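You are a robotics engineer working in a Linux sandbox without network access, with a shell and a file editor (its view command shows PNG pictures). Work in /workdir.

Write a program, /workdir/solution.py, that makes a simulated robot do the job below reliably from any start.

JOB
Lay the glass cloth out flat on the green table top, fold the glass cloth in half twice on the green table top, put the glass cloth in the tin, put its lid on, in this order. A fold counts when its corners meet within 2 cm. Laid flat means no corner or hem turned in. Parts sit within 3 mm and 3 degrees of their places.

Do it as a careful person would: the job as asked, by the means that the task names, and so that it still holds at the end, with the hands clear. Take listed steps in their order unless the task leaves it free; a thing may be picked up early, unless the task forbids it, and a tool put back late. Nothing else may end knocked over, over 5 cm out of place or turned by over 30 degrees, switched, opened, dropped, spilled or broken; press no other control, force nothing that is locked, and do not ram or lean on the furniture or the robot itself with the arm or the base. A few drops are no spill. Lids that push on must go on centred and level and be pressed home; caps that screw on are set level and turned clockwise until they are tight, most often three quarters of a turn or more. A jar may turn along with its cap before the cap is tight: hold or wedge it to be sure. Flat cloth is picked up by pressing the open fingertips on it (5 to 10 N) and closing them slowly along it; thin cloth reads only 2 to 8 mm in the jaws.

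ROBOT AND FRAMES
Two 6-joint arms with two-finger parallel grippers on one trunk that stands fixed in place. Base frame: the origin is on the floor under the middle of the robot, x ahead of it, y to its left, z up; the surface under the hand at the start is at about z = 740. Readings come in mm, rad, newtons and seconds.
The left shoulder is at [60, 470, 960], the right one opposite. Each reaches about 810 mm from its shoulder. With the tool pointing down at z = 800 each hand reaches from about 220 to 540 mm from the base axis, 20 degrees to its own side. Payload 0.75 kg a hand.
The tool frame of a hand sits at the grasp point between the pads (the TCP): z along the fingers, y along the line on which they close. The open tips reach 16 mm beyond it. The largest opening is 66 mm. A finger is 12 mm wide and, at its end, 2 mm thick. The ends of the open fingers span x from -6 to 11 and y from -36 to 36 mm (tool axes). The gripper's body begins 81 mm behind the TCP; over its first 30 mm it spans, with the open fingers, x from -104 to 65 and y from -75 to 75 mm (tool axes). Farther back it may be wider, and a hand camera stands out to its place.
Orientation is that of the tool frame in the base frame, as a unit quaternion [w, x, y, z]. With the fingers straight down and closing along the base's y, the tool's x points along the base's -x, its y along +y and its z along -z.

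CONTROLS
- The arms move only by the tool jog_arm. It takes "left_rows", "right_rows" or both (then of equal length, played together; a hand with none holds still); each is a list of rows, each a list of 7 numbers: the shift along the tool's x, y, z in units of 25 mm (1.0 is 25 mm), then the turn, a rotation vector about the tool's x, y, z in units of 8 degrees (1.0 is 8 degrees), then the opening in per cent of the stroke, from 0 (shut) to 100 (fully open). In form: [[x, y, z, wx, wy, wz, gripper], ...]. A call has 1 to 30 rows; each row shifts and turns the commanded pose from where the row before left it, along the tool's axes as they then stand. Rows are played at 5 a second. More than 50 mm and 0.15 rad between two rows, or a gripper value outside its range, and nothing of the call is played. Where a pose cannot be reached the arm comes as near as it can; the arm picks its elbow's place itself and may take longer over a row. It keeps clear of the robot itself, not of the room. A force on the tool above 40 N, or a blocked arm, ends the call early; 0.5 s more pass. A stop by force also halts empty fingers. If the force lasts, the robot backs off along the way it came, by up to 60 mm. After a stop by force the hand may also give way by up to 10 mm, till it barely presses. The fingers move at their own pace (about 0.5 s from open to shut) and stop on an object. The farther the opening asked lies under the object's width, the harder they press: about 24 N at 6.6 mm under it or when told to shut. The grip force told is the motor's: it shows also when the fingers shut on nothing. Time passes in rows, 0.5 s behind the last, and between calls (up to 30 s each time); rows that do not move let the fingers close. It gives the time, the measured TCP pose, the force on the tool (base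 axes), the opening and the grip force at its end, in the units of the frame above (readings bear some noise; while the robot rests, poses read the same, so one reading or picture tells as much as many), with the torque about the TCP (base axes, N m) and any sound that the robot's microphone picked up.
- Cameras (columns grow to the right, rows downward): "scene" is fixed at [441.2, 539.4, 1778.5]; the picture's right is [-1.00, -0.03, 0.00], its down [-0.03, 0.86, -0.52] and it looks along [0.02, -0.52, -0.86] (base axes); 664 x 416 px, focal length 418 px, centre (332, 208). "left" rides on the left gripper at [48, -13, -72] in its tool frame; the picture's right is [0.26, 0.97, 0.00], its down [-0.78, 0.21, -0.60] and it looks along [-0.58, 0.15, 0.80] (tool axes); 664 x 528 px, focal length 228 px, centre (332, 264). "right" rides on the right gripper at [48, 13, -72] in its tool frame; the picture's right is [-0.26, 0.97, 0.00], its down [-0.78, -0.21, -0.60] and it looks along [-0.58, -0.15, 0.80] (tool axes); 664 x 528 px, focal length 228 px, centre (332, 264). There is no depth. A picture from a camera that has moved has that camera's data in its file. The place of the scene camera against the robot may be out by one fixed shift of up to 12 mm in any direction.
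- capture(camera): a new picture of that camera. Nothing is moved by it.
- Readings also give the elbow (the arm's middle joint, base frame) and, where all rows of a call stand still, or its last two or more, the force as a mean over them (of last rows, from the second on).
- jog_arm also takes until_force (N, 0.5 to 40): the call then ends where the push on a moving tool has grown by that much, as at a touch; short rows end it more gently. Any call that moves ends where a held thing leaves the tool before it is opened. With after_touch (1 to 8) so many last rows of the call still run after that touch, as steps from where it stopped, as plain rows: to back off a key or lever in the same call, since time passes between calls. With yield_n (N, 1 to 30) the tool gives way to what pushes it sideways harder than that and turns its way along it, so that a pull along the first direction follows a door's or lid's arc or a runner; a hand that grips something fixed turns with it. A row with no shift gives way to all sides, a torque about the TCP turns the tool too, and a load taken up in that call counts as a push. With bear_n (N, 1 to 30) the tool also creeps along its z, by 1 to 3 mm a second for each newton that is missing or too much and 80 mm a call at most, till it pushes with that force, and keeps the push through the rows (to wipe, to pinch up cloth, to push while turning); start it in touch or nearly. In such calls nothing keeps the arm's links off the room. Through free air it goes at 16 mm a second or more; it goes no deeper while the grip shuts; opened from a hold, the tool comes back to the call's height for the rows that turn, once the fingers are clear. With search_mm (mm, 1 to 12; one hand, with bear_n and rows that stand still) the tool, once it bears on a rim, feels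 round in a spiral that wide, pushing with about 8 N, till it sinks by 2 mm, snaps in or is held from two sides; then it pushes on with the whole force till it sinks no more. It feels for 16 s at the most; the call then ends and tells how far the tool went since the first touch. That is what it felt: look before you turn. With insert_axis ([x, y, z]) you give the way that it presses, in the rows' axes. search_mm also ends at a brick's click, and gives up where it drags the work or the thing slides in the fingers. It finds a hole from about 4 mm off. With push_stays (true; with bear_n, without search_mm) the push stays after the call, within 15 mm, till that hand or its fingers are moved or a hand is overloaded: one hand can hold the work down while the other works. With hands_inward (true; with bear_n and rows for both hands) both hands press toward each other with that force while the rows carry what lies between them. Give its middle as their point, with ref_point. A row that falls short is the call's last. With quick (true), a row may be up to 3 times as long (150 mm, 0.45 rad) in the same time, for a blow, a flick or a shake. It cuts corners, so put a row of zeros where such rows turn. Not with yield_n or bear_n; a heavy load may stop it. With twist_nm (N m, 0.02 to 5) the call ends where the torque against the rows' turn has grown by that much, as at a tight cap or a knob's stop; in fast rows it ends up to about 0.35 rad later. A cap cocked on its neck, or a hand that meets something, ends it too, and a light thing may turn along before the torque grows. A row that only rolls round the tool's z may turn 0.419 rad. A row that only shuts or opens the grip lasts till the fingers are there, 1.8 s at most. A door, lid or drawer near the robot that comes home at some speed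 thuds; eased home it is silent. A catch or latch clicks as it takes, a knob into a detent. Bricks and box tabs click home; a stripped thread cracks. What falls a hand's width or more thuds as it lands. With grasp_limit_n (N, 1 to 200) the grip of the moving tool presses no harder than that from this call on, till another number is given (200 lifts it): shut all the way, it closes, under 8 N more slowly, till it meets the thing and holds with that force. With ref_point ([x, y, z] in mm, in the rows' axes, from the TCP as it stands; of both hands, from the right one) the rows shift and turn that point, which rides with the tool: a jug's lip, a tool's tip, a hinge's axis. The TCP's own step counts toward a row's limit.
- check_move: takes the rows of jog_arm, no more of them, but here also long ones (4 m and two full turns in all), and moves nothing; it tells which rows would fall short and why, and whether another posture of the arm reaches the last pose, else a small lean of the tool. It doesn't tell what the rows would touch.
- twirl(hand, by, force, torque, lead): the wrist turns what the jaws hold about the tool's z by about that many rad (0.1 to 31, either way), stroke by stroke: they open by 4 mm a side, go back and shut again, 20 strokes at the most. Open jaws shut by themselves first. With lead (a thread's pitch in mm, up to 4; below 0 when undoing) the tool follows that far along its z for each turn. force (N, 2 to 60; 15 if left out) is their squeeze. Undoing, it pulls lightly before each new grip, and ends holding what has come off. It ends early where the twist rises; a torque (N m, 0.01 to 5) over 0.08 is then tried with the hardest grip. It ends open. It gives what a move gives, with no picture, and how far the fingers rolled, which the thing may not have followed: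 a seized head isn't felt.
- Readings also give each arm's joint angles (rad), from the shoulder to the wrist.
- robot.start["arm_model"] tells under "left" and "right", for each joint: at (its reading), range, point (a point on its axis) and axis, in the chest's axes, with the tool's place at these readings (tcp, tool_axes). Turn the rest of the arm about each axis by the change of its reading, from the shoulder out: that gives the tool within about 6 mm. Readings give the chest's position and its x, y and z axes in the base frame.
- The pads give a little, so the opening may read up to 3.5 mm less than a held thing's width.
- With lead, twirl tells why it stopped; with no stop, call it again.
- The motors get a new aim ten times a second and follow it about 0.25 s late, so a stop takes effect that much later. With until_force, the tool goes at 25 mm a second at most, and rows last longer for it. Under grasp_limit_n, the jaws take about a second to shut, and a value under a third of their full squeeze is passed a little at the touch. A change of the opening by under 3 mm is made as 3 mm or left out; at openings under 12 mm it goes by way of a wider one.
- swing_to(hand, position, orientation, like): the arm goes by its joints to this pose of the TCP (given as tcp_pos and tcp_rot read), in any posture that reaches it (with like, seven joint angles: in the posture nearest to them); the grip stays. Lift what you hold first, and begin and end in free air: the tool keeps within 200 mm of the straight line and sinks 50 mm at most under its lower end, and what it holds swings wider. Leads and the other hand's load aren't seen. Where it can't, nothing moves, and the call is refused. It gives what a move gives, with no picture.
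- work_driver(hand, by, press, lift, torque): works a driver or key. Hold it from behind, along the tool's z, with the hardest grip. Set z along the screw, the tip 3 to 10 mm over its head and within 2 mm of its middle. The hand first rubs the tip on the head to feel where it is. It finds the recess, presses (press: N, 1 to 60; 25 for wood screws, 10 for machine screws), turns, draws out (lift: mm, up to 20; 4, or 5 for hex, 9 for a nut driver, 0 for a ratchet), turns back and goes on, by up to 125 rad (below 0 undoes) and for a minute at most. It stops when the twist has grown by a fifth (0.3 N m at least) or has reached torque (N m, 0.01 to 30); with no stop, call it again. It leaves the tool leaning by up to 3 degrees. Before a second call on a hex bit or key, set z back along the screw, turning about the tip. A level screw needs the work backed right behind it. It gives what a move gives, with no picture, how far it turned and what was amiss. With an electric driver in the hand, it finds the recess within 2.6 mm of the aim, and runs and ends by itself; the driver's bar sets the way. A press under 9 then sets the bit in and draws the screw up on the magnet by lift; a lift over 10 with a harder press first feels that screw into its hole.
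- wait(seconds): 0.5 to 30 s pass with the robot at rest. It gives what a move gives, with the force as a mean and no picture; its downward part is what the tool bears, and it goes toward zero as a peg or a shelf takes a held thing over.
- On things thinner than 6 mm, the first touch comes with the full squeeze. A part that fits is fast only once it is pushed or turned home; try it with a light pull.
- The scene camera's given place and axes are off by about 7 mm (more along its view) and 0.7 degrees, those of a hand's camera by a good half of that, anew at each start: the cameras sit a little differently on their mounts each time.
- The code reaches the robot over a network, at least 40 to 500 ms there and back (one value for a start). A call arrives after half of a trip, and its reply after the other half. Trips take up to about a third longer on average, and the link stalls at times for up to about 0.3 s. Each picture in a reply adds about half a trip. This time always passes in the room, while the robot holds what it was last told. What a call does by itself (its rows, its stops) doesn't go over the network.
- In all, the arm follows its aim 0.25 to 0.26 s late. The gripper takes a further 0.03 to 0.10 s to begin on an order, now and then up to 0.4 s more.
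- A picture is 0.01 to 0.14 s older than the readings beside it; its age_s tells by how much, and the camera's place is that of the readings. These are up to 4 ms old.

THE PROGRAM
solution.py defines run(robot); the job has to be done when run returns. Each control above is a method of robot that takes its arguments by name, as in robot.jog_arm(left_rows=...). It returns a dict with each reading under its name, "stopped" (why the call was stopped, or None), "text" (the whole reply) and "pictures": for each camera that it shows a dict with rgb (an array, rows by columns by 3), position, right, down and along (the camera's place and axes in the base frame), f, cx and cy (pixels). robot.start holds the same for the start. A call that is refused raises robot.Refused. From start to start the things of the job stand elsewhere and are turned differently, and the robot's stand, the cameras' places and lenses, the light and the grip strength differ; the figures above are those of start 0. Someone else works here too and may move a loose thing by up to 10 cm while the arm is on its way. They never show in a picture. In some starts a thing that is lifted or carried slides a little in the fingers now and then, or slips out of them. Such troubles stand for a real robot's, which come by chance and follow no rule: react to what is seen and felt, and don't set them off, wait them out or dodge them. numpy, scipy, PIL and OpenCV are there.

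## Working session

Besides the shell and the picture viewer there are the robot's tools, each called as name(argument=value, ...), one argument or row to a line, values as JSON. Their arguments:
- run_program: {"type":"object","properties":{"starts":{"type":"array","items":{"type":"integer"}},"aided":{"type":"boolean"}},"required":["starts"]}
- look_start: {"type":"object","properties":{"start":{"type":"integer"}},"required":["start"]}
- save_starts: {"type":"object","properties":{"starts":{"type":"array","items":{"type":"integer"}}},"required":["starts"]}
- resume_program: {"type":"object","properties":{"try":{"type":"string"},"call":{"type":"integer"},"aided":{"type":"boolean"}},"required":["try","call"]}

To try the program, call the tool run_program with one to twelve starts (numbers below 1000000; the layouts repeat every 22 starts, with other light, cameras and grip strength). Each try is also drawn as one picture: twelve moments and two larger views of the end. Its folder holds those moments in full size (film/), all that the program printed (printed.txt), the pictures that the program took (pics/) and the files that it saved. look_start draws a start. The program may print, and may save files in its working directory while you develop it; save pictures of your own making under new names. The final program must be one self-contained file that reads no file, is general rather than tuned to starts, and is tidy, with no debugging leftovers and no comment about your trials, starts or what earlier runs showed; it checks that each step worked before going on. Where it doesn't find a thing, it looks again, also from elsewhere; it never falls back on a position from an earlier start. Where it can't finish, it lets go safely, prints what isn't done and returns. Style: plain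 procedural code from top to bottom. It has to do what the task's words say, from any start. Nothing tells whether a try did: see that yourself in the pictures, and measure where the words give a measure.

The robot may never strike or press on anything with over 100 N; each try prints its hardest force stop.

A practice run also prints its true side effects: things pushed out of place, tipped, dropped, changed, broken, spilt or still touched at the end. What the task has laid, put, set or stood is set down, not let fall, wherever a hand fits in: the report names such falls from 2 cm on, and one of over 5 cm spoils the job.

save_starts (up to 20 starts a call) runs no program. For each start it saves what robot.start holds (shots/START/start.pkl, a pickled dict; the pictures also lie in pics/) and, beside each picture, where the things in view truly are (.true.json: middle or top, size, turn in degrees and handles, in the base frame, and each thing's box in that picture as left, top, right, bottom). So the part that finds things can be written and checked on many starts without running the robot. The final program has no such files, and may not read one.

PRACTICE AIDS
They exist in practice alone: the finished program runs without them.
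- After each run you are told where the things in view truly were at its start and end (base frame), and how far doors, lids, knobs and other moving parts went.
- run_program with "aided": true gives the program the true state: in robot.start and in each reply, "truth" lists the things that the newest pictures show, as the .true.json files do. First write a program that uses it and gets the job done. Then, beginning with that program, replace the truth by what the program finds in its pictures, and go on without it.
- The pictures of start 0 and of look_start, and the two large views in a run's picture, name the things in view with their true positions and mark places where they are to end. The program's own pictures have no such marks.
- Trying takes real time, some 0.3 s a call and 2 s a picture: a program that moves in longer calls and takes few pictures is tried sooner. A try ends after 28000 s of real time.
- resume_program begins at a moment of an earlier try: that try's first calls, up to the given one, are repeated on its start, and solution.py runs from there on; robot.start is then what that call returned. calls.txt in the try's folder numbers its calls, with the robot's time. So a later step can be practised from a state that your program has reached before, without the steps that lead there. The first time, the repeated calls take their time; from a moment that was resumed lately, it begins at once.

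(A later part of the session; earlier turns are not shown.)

```bash
cd /workdir; cat dev/parts/p2* dev/parts/p3*
```

```text
# ---------------------------------------------------------------- pictures

def colour_classes(shot):
    """Sort the pixels into green table, blue tinware and white or red cloth."""
    smooth = cv2.GaussianBlur(shot["rgb"].astype(np.float32), (0, 0), 0.7)
    log = np.log(smooth + 6)
    green = log[..., 1] - (log[..., 0] + log[..., 2]) / 2
    blue = log[..., 2] - log[..., 0]
    table = (green > 0.14) & (smooth[..., 1] > 70)
    if shot["camera"] not in state["table colour"] or table.mean() > 0.2:
        state["table colour"][shot["camera"]] = [
            np.median(channel[table]) for channel in (green, blue, smooth[..., 1])]
    green0, blue0, light = state["table colour"][shot["camera"]]
    shot["smooth"], shot["light"] = smooth, light
    shot["green"] = (green > green0 - 0.11) & (smooth[..., 1] > 0.2 * light)
    shot["blue"] = ~shot["green"] & (blue > blue0 + 0.14) & (smooth[..., 2] > 0.12 * light)
    shot["white"] = ~shot["green"] & (blue < blue0 + 0.06) & (smooth.max(axis=2) > 0.55 * light)


def prepare(camera, picture):
    shot = {"camera": camera, "rgb": picture["rgb"], "f": picture["f"],
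            "centre": np.array([picture["cx"], picture["cy"]], float),
            "position": np.array(picture["position"], float),
            "axes": np.array([picture[k] for k in ("right", "down", "along")], float).T}
    colour_classes(shot)
    if camera in HANDS:
        shot["tcp"], shot["tool"] = read_pose(camera)
        shot["lines"] = joint_lines(camera, shot["tcp"], shot["tool"])
        if grip_width(camera) > 60:
            measure_mount(shot)
    return shot


def snap(camera):
    reply = state["robot"].capture(camera=camera)
    record(camera, reply)  #D
    return prepare(camera, reply["pictures"][camera])


def camera_pose(shot):
    """The calibrated place and axes of the camera that took the picture."""
    camera = shot["camera"]
    offsets = state["offsets"][camera]
    if camera == "scene":
        turn = cv2.Rodrigues(np.radians(offsets[3:]))[0]
        return shot["position"] + offsets[:3], turn @ shot["axes"]
    turn, shift = misalignment(shot["lines"], offsets)
    position = shot["position"] + shot["tool"] @ state["mount"][camera]
    return turn @ position + shift, turn @ shot["axes"]


def project(shot, points, camera=None):
    position, axes = camera or camera_pose(shot)
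    seen = (points - position) @ axes
    return seen[..., :2] / np.maximum(seen[..., 2:], 1.0) * shot["f"] + shot["centre"]


def on_plane(shot, pixels, z):
    """Where the rays through these pixels meet the level plane at height z."""
    position, axes = camera_pose(shot)
    flat = (np.atleast_2d(pixels) - shot["centre"]) / shot["f"]
    rays = np.c_[flat, np.ones(len(flat))] @ axes.T
    return position[:2] + rays[:, :2] * (z - position[2]) / np.minimum(rays[:, 2:], -0.05)


def measure_mount(shot):
    """Learn how the camera sits on its hand from the open fingertips in the picture."""
    hand = shot["camera"]
    half = grip_width(hand) / 2 + 0.5
    tips = shot["tcp"] + np.array([[8.6, half, 16.7], [8.6, -half, 16.7]]) @ shot["tool"].T

    def seen_with(mount):
        return project(shot, tips, (shot["position"] + shot["tool"] @ mount, shot["axes"]))

    nominal, found = seen_with(np.zeros(3)), []
    for pixel, opposite in zip(nominal, nominal[::-1]):
        left, top = (pixel - 32).astype(int)
        window = shot["smooth"][top:top + 65, left:left + 65].max(axis=2)
        dark, bright = np.percentile(window, [6, 65])
        if dark > 0.6 * bright:
            return
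        rows, cols = np.nonzero(largest_blob(window < (dark + bright) / 2))
        end = np.argmax(0.6 * np.sign(opposite[0] - pixel[0]) * cols - rows)
        if min(cols[end], rows[end], 64 - cols[end]) < 3:
            return
        found.append([left + cols[end] + 0.5, top + rows[end] + 0.5])
    fit = least_squares(lambda mount: (seen_with(mount) - found).ravel(), np.zeros(3))
    if np.abs(fit.fun).max() < 2 and np.linalg.norm(fit.x) < 14:
        state["mounts seen"][hand].append(fit.x)
        state["mount"][hand] = np.median(state["mounts seen"][hand], axis=0)


def largest_blob(mask):
    count, labels, stats, _ = cv2.connectedComponentsWithStats(mask.astype(np.uint8))
    return labels == 1 + np.argmax(stats[1:, 4]) if count > 1 else mask


def outlines(mask):
    found, _ = cv2.findContours(mask.astype(np.uint8), cv2.RETR_EXTERNAL, cv2.CHAIN_APPROX_NONE)
    return sorted((c[:, 0] for c in found), key=cv2.contourArea, reverse=True)


def viewpoint(hand, target, standoff, heading=None, low=0):
    """A pose from which the hand's camera sees the target clear of the fingers."""
    headings = [azimuth(hand, target)] if heading is None else [heading, azimuth(hand, target)]
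    for heading in headings:
        for tilt in range(low, 66, 3):
            axes = tool_axes(heading, tilt)
            lens = target - standoff * axes @ unit([-0.085, 0.0, 1.0])
            tip = lens + axes @ (TIP - [48.0, 0.0, -72.0])
            if within_reach(hand, tip, axes):
                return tip, axes, STROKE
    raise Unfinished("a place is too far off to look at")


# ---------------------------------------------------------------- tin and lid

def solid(kind, place, lift=0.0):
    """Corners of the tin or of the lid's plate, standing at place (x, y, yaw)."""
    if kind == "tin":
        quarter, levels = [(TIN_HALF - 4.5, TIN_HALF), (TIN_HALF, TIN_HALF - 4.5)], (TABLE, TIN_RIM)
    else:
        quarter, levels = [(LID_HALF, LID_HALF)], (LID_PLATE - 2, LID_PLATE + 0.5)
    corners = np.array([[sx * x, sy * y, z + lift] for x, y in quarter
                        for sx in (1, -1) for sy in (1, -1) for z in levels])
    return corners @ about_z(place[2]).T + at(place, 0)


def hull_distance(corners, pixels):
    """Signed distance of each pixel from the convex outline of the corners."""
    hull = corners[cv2.convexHull(corners.astype(np.float32), returnPoints=False)[:, 0]]
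    sides = np.roll(hull, -1, axis=0) - hull
    normals = np.c_[sides[:, 1], -sides[:, 0]] / np.linalg.norm(sides, axis=1)[:, None]
    return (pixels @ normals.T - (normals * hull).sum(axis=1)).max(axis=1)


def blue_edge(shot, outline):
    """The parts of a blue blob's outline that border on the table, to a fraction of a pixel."""
    along = np.roll(outline, -4, axis=0) - np.roll(outline, 4, axis=0)
    normals = np.c_[-along[:, 1], along[:, 0]] / (np.linalg.norm(along, axis=1)[:, None] + 1e-9)
    probes = outline[:, None] + np.arange(-3, 4.1, 0.5)[:, None] * normals[:, None]
    rows, cols = probes[..., 1], probes[..., 0]
    blueness = shot["smooth"][..., 2] - shot["smooth"][..., 1]
    profile = map_coordinates(blueness, [rows, cols], order=1, mode="nearest")
    inner, outer = profile[:, :2].mean(axis=1), profile[:, -2:].mean(axis=1)
    on_table = map_coordinates(shot["green"].astype(np.uint8), [rows[:, -1], cols[:, -1]], order=0)
    share = np.clip((profile - outer[:, None]) / (inner - outer + 1e-6)[:, None], 0, 1)
    edge = outline + (share.sum(axis=1) * 0.5 - 3.25)[:, None] * normals + 0.5
    return edge[(on_table > 0) & (inner - outer > 15)]


def shows_knob(shot, place):
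    """Whether there is something dark where the knob of a lid at this place would be."""
    def brightness(radius, heights):
        probes = np.array([at(place[:2] + radius * direction(angle), z)
                           for angle in range(0, 360, 30) for z in heights])
        return map_coordinates(shot["smooth"][..., 2], project(shot, probes).T[::-1] - 0.5, order=1)

    note("knob", shot["camera"], place, np.percentile(brightness(6, (756, 764, 772)), 30) / np.median(brightness(45, [751])))  #D
    return np.percentile(brightness(6, (756, 764, 772)), 30) < 0.8 * np.median(brightness(45, [751]))


def find(shot, kind, near=None):
    """Fit the tin or the lid to the picture. Returns (place, edge pixels) or None."""
    top = TIN_RIM if kind == "tin" else LID_PLATE
    blobs = [c for c in outlines(shot["blue"]) if cv2.contourArea(c) > 150]
    edges = np.vstack([np.zeros((0, 2))] + [blue_edge(shot, c) for c in blobs])
    best = None
    for blob in blobs[:4]:
        spread = on_plane(shot, blob, top).astype(np.float32)
        middle, size, yaw = cv2.minAreaRect(spread)
        starts = [np.array([*middle, yaw])] if 120 < max(size) < 400 else []
        if near is not None and np.median(square_distance(spread, near)) < 170:
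            starts.append(np.array(near, float))
        for place in starts:
            for reach in (190, 165):
                edge = edges[square_distance(on_plane(shot, edges, top), place) < reach]
                if len(edge) < 60:
                    break
                edge = edge[::len(edge) // 150 + 1]
                fit = least_squares(lambda p: hull_distance(project(shot, solid(kind, p)), edge),
                                    place, loss="soft_l1", f_scale=0.5)
                place = fit.x
            else:
                scale = np.linalg.norm(camera_pose(shot)[0] - at(place, top)) / shot["f"]
                misfit = np.percentile(np.abs(fit.fun), 70) * scale
                local = (on_plane(shot, edge, top) - place[:2]) @ about_z(place[2])[:2, :2]
                sure = 0.1 < np.mean(np.abs(local[:, 0]) > np.abs(local[:, 1])) < 0.9
                if near is None:
                    likely = shows_knob(shot, place) == (kind == "lid")
                else:
                    likely = np.linalg.norm(place[:2] - near[:2]) < 150
                if sure and likely and misfit < 18 and (best is None or misfit < best[0]):
                    best = (misfit, place, edge[np.abs(fit.fun) * scale < 3 * misfit + 3])
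    note("find", shot["camera"], kind, best and best[:2], best and len(best[2]))  #D
    return best and best[1:]


def calibrate():
    """Fit the scene camera's pose and the joints' offsets to all sightings of tin and lid.

    A sighting is a thing at rest with its edges in pictures from several cameras.
    """
    sightings, cameras = state["sightings"], ("scene",) + HANDS
    spread = np.array([7, 7, 8, 0.45, 0.45, 0.45] + [1.5, 0.6, 0.6, 3.5, 2.5, 4.0] * 2)
    working = {}
    for hand in HANDS:
        tcp = at(state["shoulder"][hand][:2] + 500 * direction(-SIDE[hand] * 40), TABLE + 20)
        working[hand] = tcp, joint_lines(hand, tcp, tool_axes(0))

    def misfits(values):
        state["offsets"].update(zip(cameras, values[:18].reshape(3, 6)))
        terms = [0.3 * values[:18] / spread]
        for hand, (tcp, lines) in working.items():
            turn, shift = misalignment(lines, state["offsets"][hand])
            terms.append(0.3 * (turn @ tcp + shift - tcp) / 4.0)
        for sighting, place in zip(sightings, values[18:].reshape(-1, 3)):
            sighting["place"] = place
            for shot, edge in sighting["views"]:
                error = hull_distance(project(shot, solid(sighting["kind"], place)), edge)
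                terms.append(error / (1 + error ** 2) ** 0.25 * np.sqrt(25 / len(edge)))
        return np.concatenate(terms)

    first = np.concatenate([state["offsets"][c] for c in cameras] + [s["place"] for s in sightings])
    fit = least_squares(misfits, first, max_nfev=25)
    misfits(fit.x)
    note("calibrated", state["offsets"], state["mount"], [s["place"] for s in sightings], fit.cost)  #D


def find_table(shot):
    """The green top's extent: least and greatest x and y."""
    green = cv2.morphologyEx(shot["green"].astype(np.uint8), cv2.MORPH_OPEN, np.ones((5, 5)))
    rim = on_plane(shot, outlines(green)[0] + 0.5, TABLE)
    return np.percentile(rim, [3, 97], axis=0)


# ---------------------------------------------------------------- seeing the cloth

def table_view(shots, centre, half, cell, z=TABLE + 2):
    """A plan of the table about centre, each cell from the picture that sees it best.

    It holds the cloth's outline in steps of 1 mm, counter-clockwise, and for each
    point of it whether bare table is seen beside it.
    """
    steps = np.arange(-half, half + cell / 2, cell)
    grid = np.dstack(np.meshgrid(centre[0] + steps, centre[1] + steps, [z]))
    best, share = np.zeros((2,) + grid.shape[:2])
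    picture = np.zeros(grid.shape, np.uint8)  #D
    for shot in shots:
        pixels = (project(shot, grid) - 0.5).astype(np.float32)
        tinware = cv2.morphologyEx(shot["blue"].astype(np.uint8), cv2.MORPH_OPEN, np.ones((7, 7)))
        masks = shot["white"], shot["green"] | (tinware > 0)
        known = cv2.morphologyEx((masks[0] | masks[1]).astype(np.uint8), cv2.MORPH_OPEN, np.ones((3, 3)))
        white, green = (cv2.remap((mask * known).astype(np.float32), pixels, None, cv2.INTER_LINEAR)
                        for mask in masks)
        ray = camera_pose(shot)[0] - grid
        merit = (white + green > 0.8) * ray[..., 2] ** 2 / np.linalg.norm(ray, axis=2) ** 3
        picture[(merit > best) | (best == 0)] = cv2.remap(shot["rgb"], pixels, None, cv2.INTER_LINEAR)[(merit > best) | (best == 0)]  #D
        share = np.where(merit > best, white / (white + green + 1e-6), share)
        best = np.maximum(best, merit)
    on_top = np.all((grid[..., :2] > state["top"][0] + 4) & (grid[..., :2] < state["top"][1] + 3), axis=2)
    view = {"origin": grid[0, 0, :2], "cell": cell, "known": (best > 0) & on_top, "outline": None}
    view["rgb"] = picture  #D
    cloth = (view["known"] & (share > 0.5)).astype(np.uint8)
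    bare = (view["known"] & (share <= 0.5)).astype(np.uint8)
    size = 2 * int(1 + 4 / cell) + 1
    cloth = cv2.morphologyEx(cloth, cv2.MORPH_CLOSE, np.ones((size, size))) & (1 - bare)
    blobs = outlines(cloth)
    if not blobs or cv2.contourArea(blobs[0]) * cell ** 2 < 400:
        return view
    ring = blobs[0][::-1]
    seen = cv2.dilate(bare, np.ones((size + 4, size + 4)))[ring[:, 1], ring[:, 0]]
    ring = gaussian_filter1d(view["origin"] + cell * ring, 0.8, axis=0, mode="wrap")
    arc = np.r_[0, np.cumsum(np.linalg.norm(np.diff(ring, axis=0), axis=1))]
    even = np.arange(0.0, arc[-1])
    view["outline"] = np.c_[np.interp(even, arc, ring[:, 0]), np.interp(even, arc, ring[:, 1])]
    view["seen"] = np.interp(even, arc, seen) > 0.5
    moments = cv2.moments(view["outline"].astype(np.float32))
    view["area"] = moments["m00"]
    view["centre"] = np.array([moments["m10"], moments["m01"]]) / moments["m00"]
    return view


def opening_angles(outline, span):
    """The inner angle at each point of an outline, between the points span mm either side."""
    ahead = np.roll(outline, -span, axis=0) - outline
    behind = np.roll(outline, span, axis=0) - outline
    angles = (bearing(behind.T) - bearing(ahead.T)) % 360
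    return angles, bearing(ahead.T) + angles / 2


def corners_of(view, widest=150):
    """The pointed places of the cloth's outline."""
    outline = view["outline"]
    if outline is None:
        return []
    fine, _ = opening_angles(outline, 14)
    middle, inward = opening_angles(outline, 30)
    coarse, _ = opening_angles(outline, 60)
    pointed = (fine + middle) / 2
    corners = []
    for index in np.argsort(pointed):
        if pointed[index] > widest:
            break
        around = np.arange(index - 22, index + 23) % len(outline)
        if pointed[index] <= pointed[around].min() and view["seen"][around[10:-10]].mean() > 0.8:
            corners.append({"place": outline[index], "inward": inward[index], "index": index,
                            "angles": np.array([fine[index], middle[index], coarse[index]])})
    return corners



def rectangle(view, angle):
    """The corners of a rectangle of cloth whose far side lies toward about that bearing.

    They are the near left, near right, far right and far left one, each where two sides
    would meet. A corner tells how far the cloth falls short of it and how bent the side after it is.
    """
    outline = view["outline"]
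    angle += wrapped(cv2.minAreaRect(outline.astype(np.float32))[2] - angle, 90)
    ends = [np.argmax(outline @ direction(angle + turn)) for turn in (135, 225, 315, 45)]
    lines, bends = [], []
    for first, last in zip(ends, np.roll(ends, -1)):
        side = np.roll(outline, -first, axis=0)[:(last - first) % len(outline)]
        if len(side) < 60:
            return None
        side = side[len(side) // 7:-(len(side) // 7)]
        normal = np.linalg.svd(side - side.mean(axis=0), full_matrices=False)[2][1]
        lines.append(np.r_[normal, side.mean(axis=0) @ normal])
        bends.append(np.abs(side @ normal - lines[-1][2]).max())
    meeting = np.stack([np.roll(lines, 1, axis=0), lines], axis=1)
    if np.abs(np.linalg.det(meeting[..., :2])).min() < 0.7:
        return None
    places = np.linalg.solve(meeting[..., :2], meeting[..., 2:])[..., 0]
    ahead = np.roll(places, -1, axis=0) - places
    inward = unit(ahead) - np.roll(unit(ahead), 1, axis=0)
    return [{"place": place, "inward": bearing(way), "side": np.linalg.norm(side), "bend": bend,
             "missing": -cv2.pointPolygonTest(outline.astype(np.float32), place.tolist(), True)}
            for place, way, side, bend in zip(places, inward, ahead, bends)]
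```

```bash
cd /workdir; cat dev/parts/p4* dev/parts/p5*
```

```text
# ---------------------------------------------------------------- the lid

def locate(kind):
    """The rough place of the tin or lid: from the scene camera, else from the hands."""
    found = find(snap("scene"), kind)
    if not found:
        park(HANDS)
        found = find(snap("scene"), kind)
    for hand in HANDS:
        for y in (350, 150, -50):
            if not found:
                park([OTHER[hand]])
                travel({hand: viewpoint(hand, np.array([450.0, SIDE[hand] * y, TABLE]), 480)})
                found = find(snap(hand), kind)
    if not found:
        raise Unfinished("the %s is nowhere to be seen" % kind)
    return found[0]


def sight(kind, place, cameras):
    """Measure a thing with several cameras at once and calibrate them against it.

    Returns its place, or None if the first camera does not see it.
    """
    views = []
    for camera in cameras:
        shot = snap(camera)
        found = find(shot, kind, place)
        if found:
            views.append((shot, found[1]))
            place = found[0] if camera == cameras[0] else place
        elif camera == cameras[0]:
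            return None
    state["sightings"].append({"kind": kind, "place": place, "views": views})
    calibrate()
    true_thing("tin" if kind == "tin" else "tin lid")  #D
    return state["sightings"][-1]["place"]


def measure_lid(hand, place):
    """Look at the lid from above with one hand and from the side with the other."""
    for _ in range(3):
        target = at(place, LID_PLATE)
        travel({hand: viewpoint(hand, target, 400),
                OTHER[hand]: viewpoint(OTHER[hand], target, 560, low=39)})
        seen = sight("lid", place, (hand, OTHER[hand], "scene"))
        if seen is not None:
            return seen
        place = locate("lid")
    raise Unfinished("the lid cannot be measured")


def measure_tin(place):
    for _ in range(3):
        travel({"right": viewpoint("right", at(place, TIN_RIM), 380)})
        seen = sight("tin", place, ("right",))
        if seen is not None and np.linalg.norm(seen[:2] - place[:2]) < 45:
            state["tin"] = seen
            return
        place = locate("tin") if seen is None else seen
    raise Unfinished("the tin cannot be measured")


def holds_knob(hand):
    return abs(grip_width(hand) - KNOB_WIDTH) < 4.5


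def take_knob(hand, place):
    """Grip the lid by its knob. Returns where the lid lay."""
    for _ in range(5):
        heading = azimuth(hand, place)
        tilt = least_tilt(hand, at(place, KNOB_TOP), heading, margin=12)
        if tilt is None:
            raise Unfinished("the lid is out of reach")
        axes = tool_axes(heading, tilt)
        travel({hand: (at(place, KNOB_TOP + 75), axes, STROKE)})
        found = find(snap(hand), "lid", place)
        true_thing("tin lid")  #D
        if not found or np.linalg.norm(found[0][:2] - place[:2]) > 25:
            place = found[0] if found else locate("lid")
            continue
        place = found[0]
        tip = at(place, KNOB_TOP - 9) + 8 * axes[:, 2]
        move({hand: (tip + 8 * UP, axes, STROKE)}, speed=150)
        home_in({hand: tip}, tolerance=2.0)
        set_grip([hand], 0)
        if holds_knob(hand):
            return place
        set_grip([hand], STROKE)
        move({hand: (tip + 90 * UP, axes, STROKE)})
    raise Unfinished("the lid's knob cannot be gripped")


def lid_carried_to(hand, place, goals):
    """The hand's pose that puts the gripped lid on the first goal (x, y, yaw) within reach."""
    tip, axes = pose_of(hand)
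    axes = aim_of(hand)[1]
    for goal in goals:
        turns = wrapped(goal[2] - place[2], 90) + np.array([0, -90, 90])
        wanted = azimuth(hand, goal) - bearing(-axes[:, 0])
        for turn in sorted(turns, key=lambda t: abs(wrapped(t - wanted))):
            end = at(goal, 0) + about_z(turn) @ (tip - at(place, 0)), about_z(turn) @ axes
            if within_reach(hand, *end) and within_reach(hand, end[0] + 30 * UP, end[1]):
                return end
    raise Unfinished("there is no place for the lid within reach")


def shift_lid(hand, place, goals):
    """Move the lid over the table to one of the goals, low enough not to fall."""
    for _ in range(4):
        place = take_knob(hand, place)
        tip, axes = lid_carried_to(hand, place, goals)
        follow({hand: [(aim_of(hand)[0] + 28 * UP, None, None), (tip + 24 * UP, axes, None)]}, speed=150)
        carried = holds_knob(hand)
        if carried:
            move({hand: (tip - 7 * UP, axes, None)}, speed=60)
        set_grip([hand], STROKE)
        move({hand: (tip + 95 * UP, axes, STROKE)})
        found = find(snap(hand), "lid", at(tip, goals[0][2]))
        true_thing("tin lid")  #D
        place = found[0] if found else locate("lid")
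        if np.linalg.norm(place[:2] - tip[:2]) < 25 and abs(wrapped(place[2] - goals[0][2], 90)) < 12:
            return place
    raise Unfinished("the lid cannot be moved")


def beside_tin():
    """The y at which the free part of the table begins."""
    return solid("tin", state["tin"])[:, 1].max()


def make_room():
    """Find the things, choose where the cloth is to lie and put the lid aside."""
    park(HANDS)
    lid, tin = locate("lid"), locate("tin")
    lid = measure_lid("left", lid)
    measure_tin(tin)
    state["top"] = find_table(snap("scene"))
    side = state["top"][1, 1] - LID_HALF - 6
    nearest = beside_tin() + CLOTH / 2 + 28
    state["middle"] = max(nearest, min(0.0, side - LID_HALF - CLOTH / 2 - 42))
    note("top", state["top"], "middle", state["middle"])  #D
    y = min(side, state["middle"] + CLOTH / 2 + LID_HALF + 130)
    if solid("lid", lid)[:, 1].min() < max(state["middle"], 50) + CLOTH / 2 + 60:
        lid = shift_lid("left", lid, [np.array([x, y, 0.0]) for x in (590, 570, 550, 530, 490)])
    state["lid"] = lid

# ---------------------------------------------------------------- handling the cloth

NEAR_HEM = 258.0
CARRYING_ANGLES = np.mgrid[-120:121:10, -40:81:5, -40:41:10].reshape(3, -1)
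CARRYING_AXES = tool_axes(*CARRYING_ANGLES)
PINCH = {"opening": 44.0, "margin": 3.0}


def survey(centre=None):
    """Look at the whole cloth with both hands; returns its plan."""
    for attempt in range(4):
        if centre is None:
            if attempt:
                park(HANDS)
            view = table_view([snap("scene")], state["top"].mean(axis=0), 510, 3.0)
            if view["outline"] is None or view["area"] < 0.08 * CLOTH ** 2:
                continue
            centre = view["centre"]
        travel({hand: viewpoint(hand, at(centre + [0, SIDE[hand] * 125], TABLE), 370,
                                heading=-SIDE[hand] * 90, low=15) for hand in HANDS})
        view = table_view([snap(camera) for camera in HANDS + ("scene",)], centre, 330, 1.5)
        true_cloth("survey")  #D
        if view["outline"] is None or view["area"] < 0.12 * CLOTH ** 2:
            centre = None
        elif np.linalg.norm(view["centre"] - centre) > 70 and attempt < 3:
            centre = view["centre"]
        else:
            return view
    raise Unfinished("the cloth is nowhere to be seen")


def corner_spot(corner, layers=1, facing=False, care=1.0):
    """How to pinch a corner: how wide the fingers are open and how far inside its edges they stand.

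    Facing it, the hand has its camera on the corner's side. Care weighs a good posture against the other hand's.
    """
    return dict(corner, layers=layers, facing=facing, care=care, margin=PINCH["margin"] + 2.0 * (layers == 2),
                opening=PINCH["opening"] + 4.5 * (layers - 1))


def pinch_place(spot, axes=None):
    """The place between the fingertips, which close across the corner's diagonal unless axes are given."""
    closing = direction(spot["inward"] + 90 if axes is None else bearing(axes[:, 1]))
    edges = np.array([direction(spot["inward"] + turn) for turn in (-45, 45)])
    return spot["place"] + (spot["margin"] + np.maximum(spot["opening"] / 2 * np.abs(edges @ closing), 10)) @ edges


def plan_pinch(spots):
    """The tool axes with which the hands can pinch their spots together and their cost, or None."""
    turn, tilt = (grid.ravel() for grid in np.meshgrid(np.arange(-180, 180, 5), np.arange(-20, 41, 4)))
    tips, ways = {}, {}
    for hand, spot in spots.items():
        tips[hand] = at(pinch_place(spot), TABLE)
        heading = spot["inward"] + turn
        costs = (tilt ** 2 / 30 + 0.3 * np.abs(tilt) + np.abs(wrapped(turn, 360 if spot["facing"] else 180))
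                 + 0.15 * np.maximum(np.abs(wrapped(heading - azimuth(hand, tips[hand]))) - 75, 0))
        ways[hand] = postures(hand, tips[hand], tool_axes(heading, tilt), spot["care"] * costs, 12)
    return keep_apart(tips, ways)


def over(spot, axes):
    return at(pinch_place(spot, axes), TABLE + 75) - at(axes[:, 2], 0) * 60, axes, STROKE


def corner_below(hand, spot):
    """Find the corner of a spot again from close by. Returns the spot as seen, or None."""
    view = table_view([snap(hand)], spot["place"], 110, 0.7)
    costs = [(np.linalg.norm(c["place"] - spot["place"]) + 0.3 * c["angles"][:2].mean()
              + 0.3 * abs(wrapped(c["inward"] - spot["inward"])), k, c)
             for k, c in enumerate(corners_of(view, widest=160))
             if np.linalg.norm(c["place"] - spot["place"]) < 40
             and abs(wrapped(c["inward"] - spot["inward"])) < 60]
    draw("hover" + hand[0], view, [spot["place"]], [(c["place"], c["place"] + 20 * direction(c["inward"])) for _, _, c in sorted(costs)[:1]])  #D
    note("corner", hand, spot["place"], costs and min(costs)[2])  #D
    if costs:
        return dict(spot, place=min(costs)[2]["place"])
    return edge_below(hand, spot, view)


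def edge_below(hand, spot, view=None):
    """Find the edge at a spot again from close by. Returns the spot as seen, or None."""
    view = view or table_view([snap(hand)], spot["place"], 110, 0.7)
    if view["outline"] is None or not view["seen"].any():
        return None
    edge = view["outline"][view["seen"]]
    nearest = edge[np.argmin(np.linalg.norm(edge - spot["place"], axis=1))]
    draw("edge" + hand[0], view, [spot["place"], nearest])  #D
    note("edge", hand, spot["place"], nearest)  #D
    inward = direction(spot["inward"])
    if np.linalg.norm(nearest - spot["place"]) < 18:
        return dict(spot, place=spot["place"] + (nearest - spot["place"]) @ inward * inward)
    return None


def holds_cloth(hand):
    return 0.35 < grip_width(hand) < 14


def upward_force(hand):
    return state["readings"].get(hand + "_mean force", state["readings"][hand + "_force"])[2]


def press(places):
    """Lower the fingertips from just over the table until they push on it.

    An arm gives way both up and outward, so its aim sinks and draws in alike.
    """
    free = {hand: upward_force(hand) for hand in places}
    out = {hand: place - state["shoulder"][hand][:2] for hand, place in places.items()}
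    spring = {hand: (np.linalg.norm(out[hand]) / 430) ** 2 for hand in places}
    depths = {hand: 5 * spring[hand] - 1 for hand in places}
    for _ in range(4):
        move({hand: (at(places[hand] - 0.6 * (depths[hand] + 2) * unit(out[hand]), TABLE - depths[hand]), None, None)
              for hand in places}, speed=50, rest=3)
        weak = [hand for hand in places if upward_force(hand) - free[hand] < 5]
        note("pressed", {hand: (pose_of(hand)[0] - at(place, TABLE), upward_force(hand) - free[hand]) for hand, place in places.items()})  #D
        if not weak:
            break
        depths.update({hand: depths[hand] + 2 + 2 * spring[hand] for hand in weak})


def close_slowly(spots):
    """Close the fingers a little with each row, so that the cloth rises between them."""
    tips = {hand: aim_of(hand)[0] for hand in spots}
    count = int(max(spot["opening"] for spot in spots.values()) - 12) // 4
    for _ in range(3):
        paths = {hand: [(tips[hand] - 0.15 * step * UP, None, min(opening, grip_width(hand)))
                        for step, opening in enumerate(np.linspace(spot["opening"], 13, count + 1)[1:], 1)]
                 for hand, spot in spots.items()}
        if follow(paths) or all(grip_width(hand) < 16 for hand in spots):
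            break
    set_grip(spots, 0)


def pinch(spots, axes):
    """Press the open fingertips on the cloth and close them.

    A first descent shows how far the arms trail; the second comes the same way and allows for it.
    """
    def descend(places, **options):
        follow({hand: [(at(place + 9 * direction(azimuth(hand, place) + 90), TABLE + 42),
                        axes[hand], spots[hand]["opening"]), (at(place, TABLE + 24), None, None),
                       (at(place, TABLE + 11 + 2 * spots[hand]["layers"]), None, None)]
                for hand, place in places.items()}, speed=130, **options)

    aims = {hand: pinch_place(spot, axes[hand]) for hand, spot in spots.items()}
    descend(aims)
    places = {hand: 2 * aim - pose_of(hand)[0][:2] for hand, aim in aims.items()}
    descend(places, rest=3)
    note("landing", {hand: pose_of(hand)[0] - at(aim, TABLE) for hand, aim in aims.items()})  #D
    press(places)
    state["pressed"].update({hand: snap(hand) for hand in aims})
    close_slowly(spots)
    note("closed", {hand: (pose_of(hand)[0] - at(aim, TABLE), grip_width(hand), wrapped(heading_of(axes[hand]) - spots[hand]["inward"], 180)) for hand, aim in aims.items()})  #D
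    move({hand: (at(place, TABLE + 14), None, None) for hand, place in places.items()}, speed=60)


def take(spots):
    """Look closely at spots and pinch them. Returns whether all are held."""
    axes, _ = plan_pinch(spots) or (None, None)
    if not axes or not travel({hand: over(spots[hand], axes[hand]) for hand in spots}, height=865.0):
        return False
    spots = {hand: corner_below(hand, spot) for hand, spot in spots.items()}
    if not all(spots.values()):
        return False
    if not all(within_reach(hand, at(pinch_place(spot, axes[hand]), TABLE), axes[hand])
               for hand, spot in spots.items()):
        axes, _ = plan_pinch(spots) or (None, None)
        if not axes:
            return False
    pinch(spots, axes)
    for _ in range(2):
        empty = [hand for hand in spots if not holds_cloth(hand)]
        if not empty:
            break
        note("EMPTY", empty)  #D
        move({hand: over(spots[hand], axes[hand]) for hand in empty})
        for hand in empty:
            spot = corner_below(hand, spots[hand]) or spots[hand]
            spots[hand] = dict(spot, opening=min(spot["opening"] + 6, STROKE), margin=spot["margin"] + 3)
        pinch({hand: spots[hand] for hand in empty}, axes)
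    if all(holds_cloth(hand) for hand in spots):
        return True
    let_go(spots)
    return False


def let_go(hands, floor=TABLE):
    """Open the fingers just over the table and draw them up out of the cloth."""
    move({hand: (at(aim_of(hand)[0], floor + 4 + 17 * abs(aim_of(hand)[1][2, 1])), None, None)
          for hand in hands}, speed=100)
    set_grip(hands, 42)
    tips = {hand: at(aim_of(hand)[0], floor + 90) for hand in hands}
    room = {hand: 40 * unit(tips[hand] - tips.get(OTHER[hand], tips[hand])) for hand in hands}
    follow({hand: [(drawn_in(hand, tip, aim_of(hand)[1]), None, None)
                   for tip in (tips[hand] - 40 * UP, tips[hand] + room[hand] * (hands_apart() < 220))]
            for hand in hands}, speed=150)


def plan_carry(stations, start=None):
    """Paths through stations (tips by hand) that twist the held cloth least, and their cost.

    Stations out of reach are left out; the cost is then endless.
    """
    def run_of(tips):
        return bearing(tips["left"] - tips["right"]) if len(tips) == 2 else 0.0

    poses = dict(start or {hand: aim_of(hand) for hand in stations[0]})
    paths, total = {hand: [] for hand in poses}, 0.0
    first_run = run_of({hand: tip for hand, (tip, _) in poses.items()})
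    grip = {hand: heading_of(axes) - first_run for hand, (_, axes) in poses.items()}
    for tips in stations:
        ways = {}
        for hand, (last_tip, last_axes) in poses.items():
            wanted = grip[hand] + run_of(tips)
            candidates = about_z(wanted) @ CARRYING_AXES
            costs = (0.4 * angle_between(candidates, tool_axes(wanted)) + [0.35, 0, 0.25] @ np.abs(CARRYING_ANGLES)
                     + 0.25 * angle_between(candidates, last_axes))
            unwinding = np.abs(wrist_roll(hand, tips[hand], candidates) - wrist_roll(hand, last_tip, last_axes))
            ways[hand] = postures(hand, tips[hand], candidates, np.where(unwinding < 130, costs, np.inf))
        plan = keep_apart(tips, ways)
        total += plan[1] if plan else np.inf
        if plan:
            for hand in poses:
                poses[hand] = tips[hand], plan[0][hand]
                paths[hand].append((*poses[hand], None))
    return paths, total


def carry(stations, speed):
    """Take the held cloth through stations. Returns whether it is still held."""
    paths, _ = plan_carry(stations)
    if all(paths.values()):
        follow(paths, speed)
    return all(holds_cloth(hand) for hand in paths)


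def dragging(ends, back, drop, floor=TABLE):
    """Stations on which cloth that hangs down by drop is dragged out from ends + back to ends."""
    return [{hand: at(end[:2] + share * np.asarray(back), floor + 7 + rise * drop)
             for hand, end in ends.items()} for share, rise in
            ((1.0, 1.11), (0.98, 1.02), (0.75, 0.82), (0.5, 0.55), (0.25, 0.24), (0.1, 0.07), (0.03, 0.01), (0, 0))]


def abreast(x, z, span):
    """Tips for both hands holding a hem crosswise, z over the table."""
    return {hand: np.array([x, state["middle"] + SIDE[hand] * span / 2, TABLE + z]) for hand in HANDS}


def hands_apart():
    return np.linalg.norm(pose_of("left")[0] - pose_of("right")[0])


# ---------------------------------------------------------------- laying it flat

def lies_flat(view, leeway):
    """Whether the cloth is a full square with straight hems and all its corners out."""
    corners = view["area"] > 0.9 * CLOTH ** 2 and rectangle(view, 0)
    note("flat?", corners and [np.array([c[k] for c in corners]) for k in ("side", "missing", "bend")])  #D
    return (bool(corners) and view["area"] > (1.015 - 0.004 * leeway) * CLOTH ** 2
            and all(corner["side"] > CLOTH - 5 - leeway and corner["missing"] < 11 + leeway
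                    and corner["bend"] < 7 + leeway for corner in corners))


def bluntness(corner):
    return np.maximum(corner["angles"] - 95, 0).mean()


def likely_hems(view, luck, hung):
    """The pairs of corners that most likely end one hem, the best first.

    In a heap the corners nearest the robot lie free. After the cloth has been laid,
    the corners that hung down (far: 1, near: -1) are cleaner than those that were held.
    """
    corners, around = corners_of(view), len(view["outline"])
    heaped = view["area"] < 0.45 * CLOTH ** 2
    for corner in corners:
        ahead = corner["place"][0] - view["centre"][0]
        corner["doubt"] = luck() + (0.5 * bluntness(corner) + 0.4 * ahead if heaped else
                                    bluntness(corner) - 0.025 * ahead * hung)
    options = []
    for left in corners:
        for right in corners:
            gap = left["place"] - right["place"]
            apart = abs(wrapped(left["index"] - right["index"], around)) / around
            askew = abs(wrapped(bearing(gap) - 90))
            if 60 < np.linalg.norm(gap) < CLOTH + 25 and askew < 115:
                options.append((left["doubt"] + right["doubt"] + 0.2 * askew
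                                + 200 * max(abs(apart - 0.24) - 0.06, 0),
                                {"left": corner_spot(left), "right": corner_spot(right)}))
    options.sort(key=lambda option: option[0])
    note("options", [(o[0], o[1]["left"]["place"], o[1]["right"]["place"]) for o in options[:3]])  #D
    draw("survey", view, [c["place"] for c in corners], [(o[1]["left"]["place"], o[1]["right"]["place"]) for o in options[:1]])  #D
    return [hem for _, hem in options[:5]]


def length_of(hem):
    return np.linalg.norm(hem["left"]["place"] - hem["right"]["place"])


def pull_corner(pulls):
    """Do the cheapest of the pulls (cost, corner, where to) that a hand can."""
    for _, corner, end in sorted(pulls, key=lambda pull: pull[0]):
        if (end[0] < NEAR_HEM + 55 or square_distance(end, state["tin"]) < TIN_HALF + 35
                or square_distance(end, state["lid"]) < LID_HALF + 25):
            continue
        spot, stations = corner_spot(corner), [at(end, TABLE + 20)]
        for hand in sorted(HANDS, key=lambda hand: -SIDE[hand] * (corner["place"][1] + end[1])):
            plan = plan_pinch({hand: spot})
            if plan and plan_carry([{hand: stations[0]}], {hand: over(spot, plan[0][hand])[:2]})[1] < np.inf:
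                note("pull", hand, corner["place"], end)  #D
                park([OTHER[hand]])
                if take({hand: spot}):
                    carry([{hand: tip} for tip in [aim_of(hand)[0] + 35 * UP] + stations], 120)
                    let_go([hand])
                return
    raise Unfinished("the cloth is out of reach")


def part_corners(view, hem):
    """Draw one end of a hem away from the other, so that there is room for both hands."""
    pulls = []
    for hand, corner in hem.items():
        for angle in range(0, 360, 20):
            for length in (90, 130):
                end = corner["place"] + length * direction(angle)
                gain = (np.linalg.norm(end - hem[OTHER[hand]]["place"])
                        + 0.3 * np.linalg.norm(end - view["centre"]))
                remote = np.linalg.norm(end - [360.0, state["middle"] / 2])
                pulls.append((bluntness(corner) - gain + 0.3 * remote, corner, end))
    pull_corner(pulls)


def fetch_cloth(view, luck):
    """Draw the cloth by one corner toward where both hands reach it."""
    way = np.array([410.0, state["middle"] / 2]) - view["centre"]
    way = way if np.linalg.norm(way) > 40 else 90 * direction(180 + 10 * luck())
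    pull_corner([(0.3 * bluntness(corner) - (corner["place"] - view["centre"]) @ unit(way) + luck(),
                  corner, np.maximum(corner["place"] + way + 25 * unit(way), [NEAR_HEM + 60, -np.inf]))
                 for corner in corners_of(view, widest=165)])


def stretch_hem():
    """Lift the cloth clear of the table and part the hands until its hem is just taut.

    Returns how far apart they are then, or None if the cloth slips out.
    """
    tips = {hand: aim_of(hand)[0] for hand in HANDS}
    span = min(hands_apart() - 8, CLOTH - 75)
    middle = (tips["left"] + tips["right"]) / 2
    lifted = {hand: middle + span / 2 * unit(tips[hand] - middle) + 80 * UP for hand in HANDS}
    held = carry([lifted, abreast(440, 200, span), abreast(440, 400, span)], 220)
    while held and span < CLOTH + 40:
        span += 24 if span < CLOTH - 100 else 12
        held = carry([abreast(440, 400, span)], 120)
        note("span", span, hands_apart(), span - hands_apart())  #D
        if held and span - hands_apart() > 14:
            return hands_apart() + 2
    return span if held else None


def lay_out(span, inward, short):
    """Drag the hanging cloth onto the table, toward the robot or away from it, and let go.

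    Laid short, its far hem ends up nearer the robot. Returns about where its centre lies.
    """
    near = NEAR_HEM + 16
    if inward:
        runs = [(x, near) for x in range(520 if short else 700, 400, -20)]
    else:
        runs = [(NEAR_HEM - 12, x) for x in range(610, 400, -15)]
    for start, end in runs:
        stations = dragging(abreast(end, 0, span), [start - end, 0], CLOTH - 10)
        if plan_carry([stations[0], stations[-1]])[1] < 260:
            break
    note("lay", start, end)  #D
    if not carry(stations[:1], 200):
        return set_down()
    true_cloth("hang", True)  #D
    carry(stations[1:], 200)
    let_go(HANDS)
    return np.array([end + (1 if inward else -1) * min(abs(start - end), CLOTH) / 2, state["middle"]])


def set_down():
    """After a slip, drag out what one hand still holds, so that its corners come to show."""
    note("SLIPPED")  #D
    empty = [hand for hand in HANDS if not holds_cloth(hand)]
    if len(empty) == 1:
        hand = OTHER[empty[0]]
        move({empty[0]: (drawn_in(empty[0], aim_of(empty[0])[0] + [0, 60 * SIDE[empty[0]], 60], aim_of(empty[0])[1]),
                         None, STROKE)})
        park(empty)
        end = {hand: np.array([NEAR_HEM + 25, state["middle"] + 20 * SIDE[hand]])}
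        carry(dragging(end, [350, 0], 1.25 * CLOTH), 200)
        let_go([hand])
    elif not empty:
        let_go(HANDS)


def lay_flat():
    """Hang the cloth by a hem and drag it out, until it lies flat. Returns its plan."""
    generator = np.random.default_rng(0)
    centre, hung, pulls = None, 0, 0
    for attempt in range(FLAT_TRIES):
        def luck():
            return generator.normal(0, 0.7 * attempt)

        view = survey(centre)
        note("ROUND", attempt, "area", view["area"] / CLOTH ** 2)  #D
        if lies_flat(view, max(attempt - 3, 0)):
            draw("flat", view)  #D
            return view
        hems, centre = likely_hems(view, luck, hung), view["centre"]
        hem = next((hem for hem in hems if plan_pinch(hem)), None)
        spread = view["area"] > 0.6 * CLOTH ** 2
        if hems and length_of(hems[0]) < 150 and abs(centre[1] - state["middle"] / 2) < 170 and pulls < 2:
            part_corners(view, hems[0])
            pulls += 1
        elif hem is None or not spread and hem is not hems[0] and pulls < 2:
            fetch_cloth(view, luck)
            centre, hung, pulls = None, 0, pulls + 1
        elif take(hem):
            run = hem["left"]["place"] - hem["right"]["place"]
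            inward = not spread or (centre - hem["right"]["place"]) @ [run[1], -run[0]] > 0
            span = stretch_hem()
            centre = lay_out(span, inward, hem is not hems[0]) if span else set_down()
            hung, pulls = 1 if inward else -1, 0
    raise Unfinished("the cloth does not come to lie flat")
```

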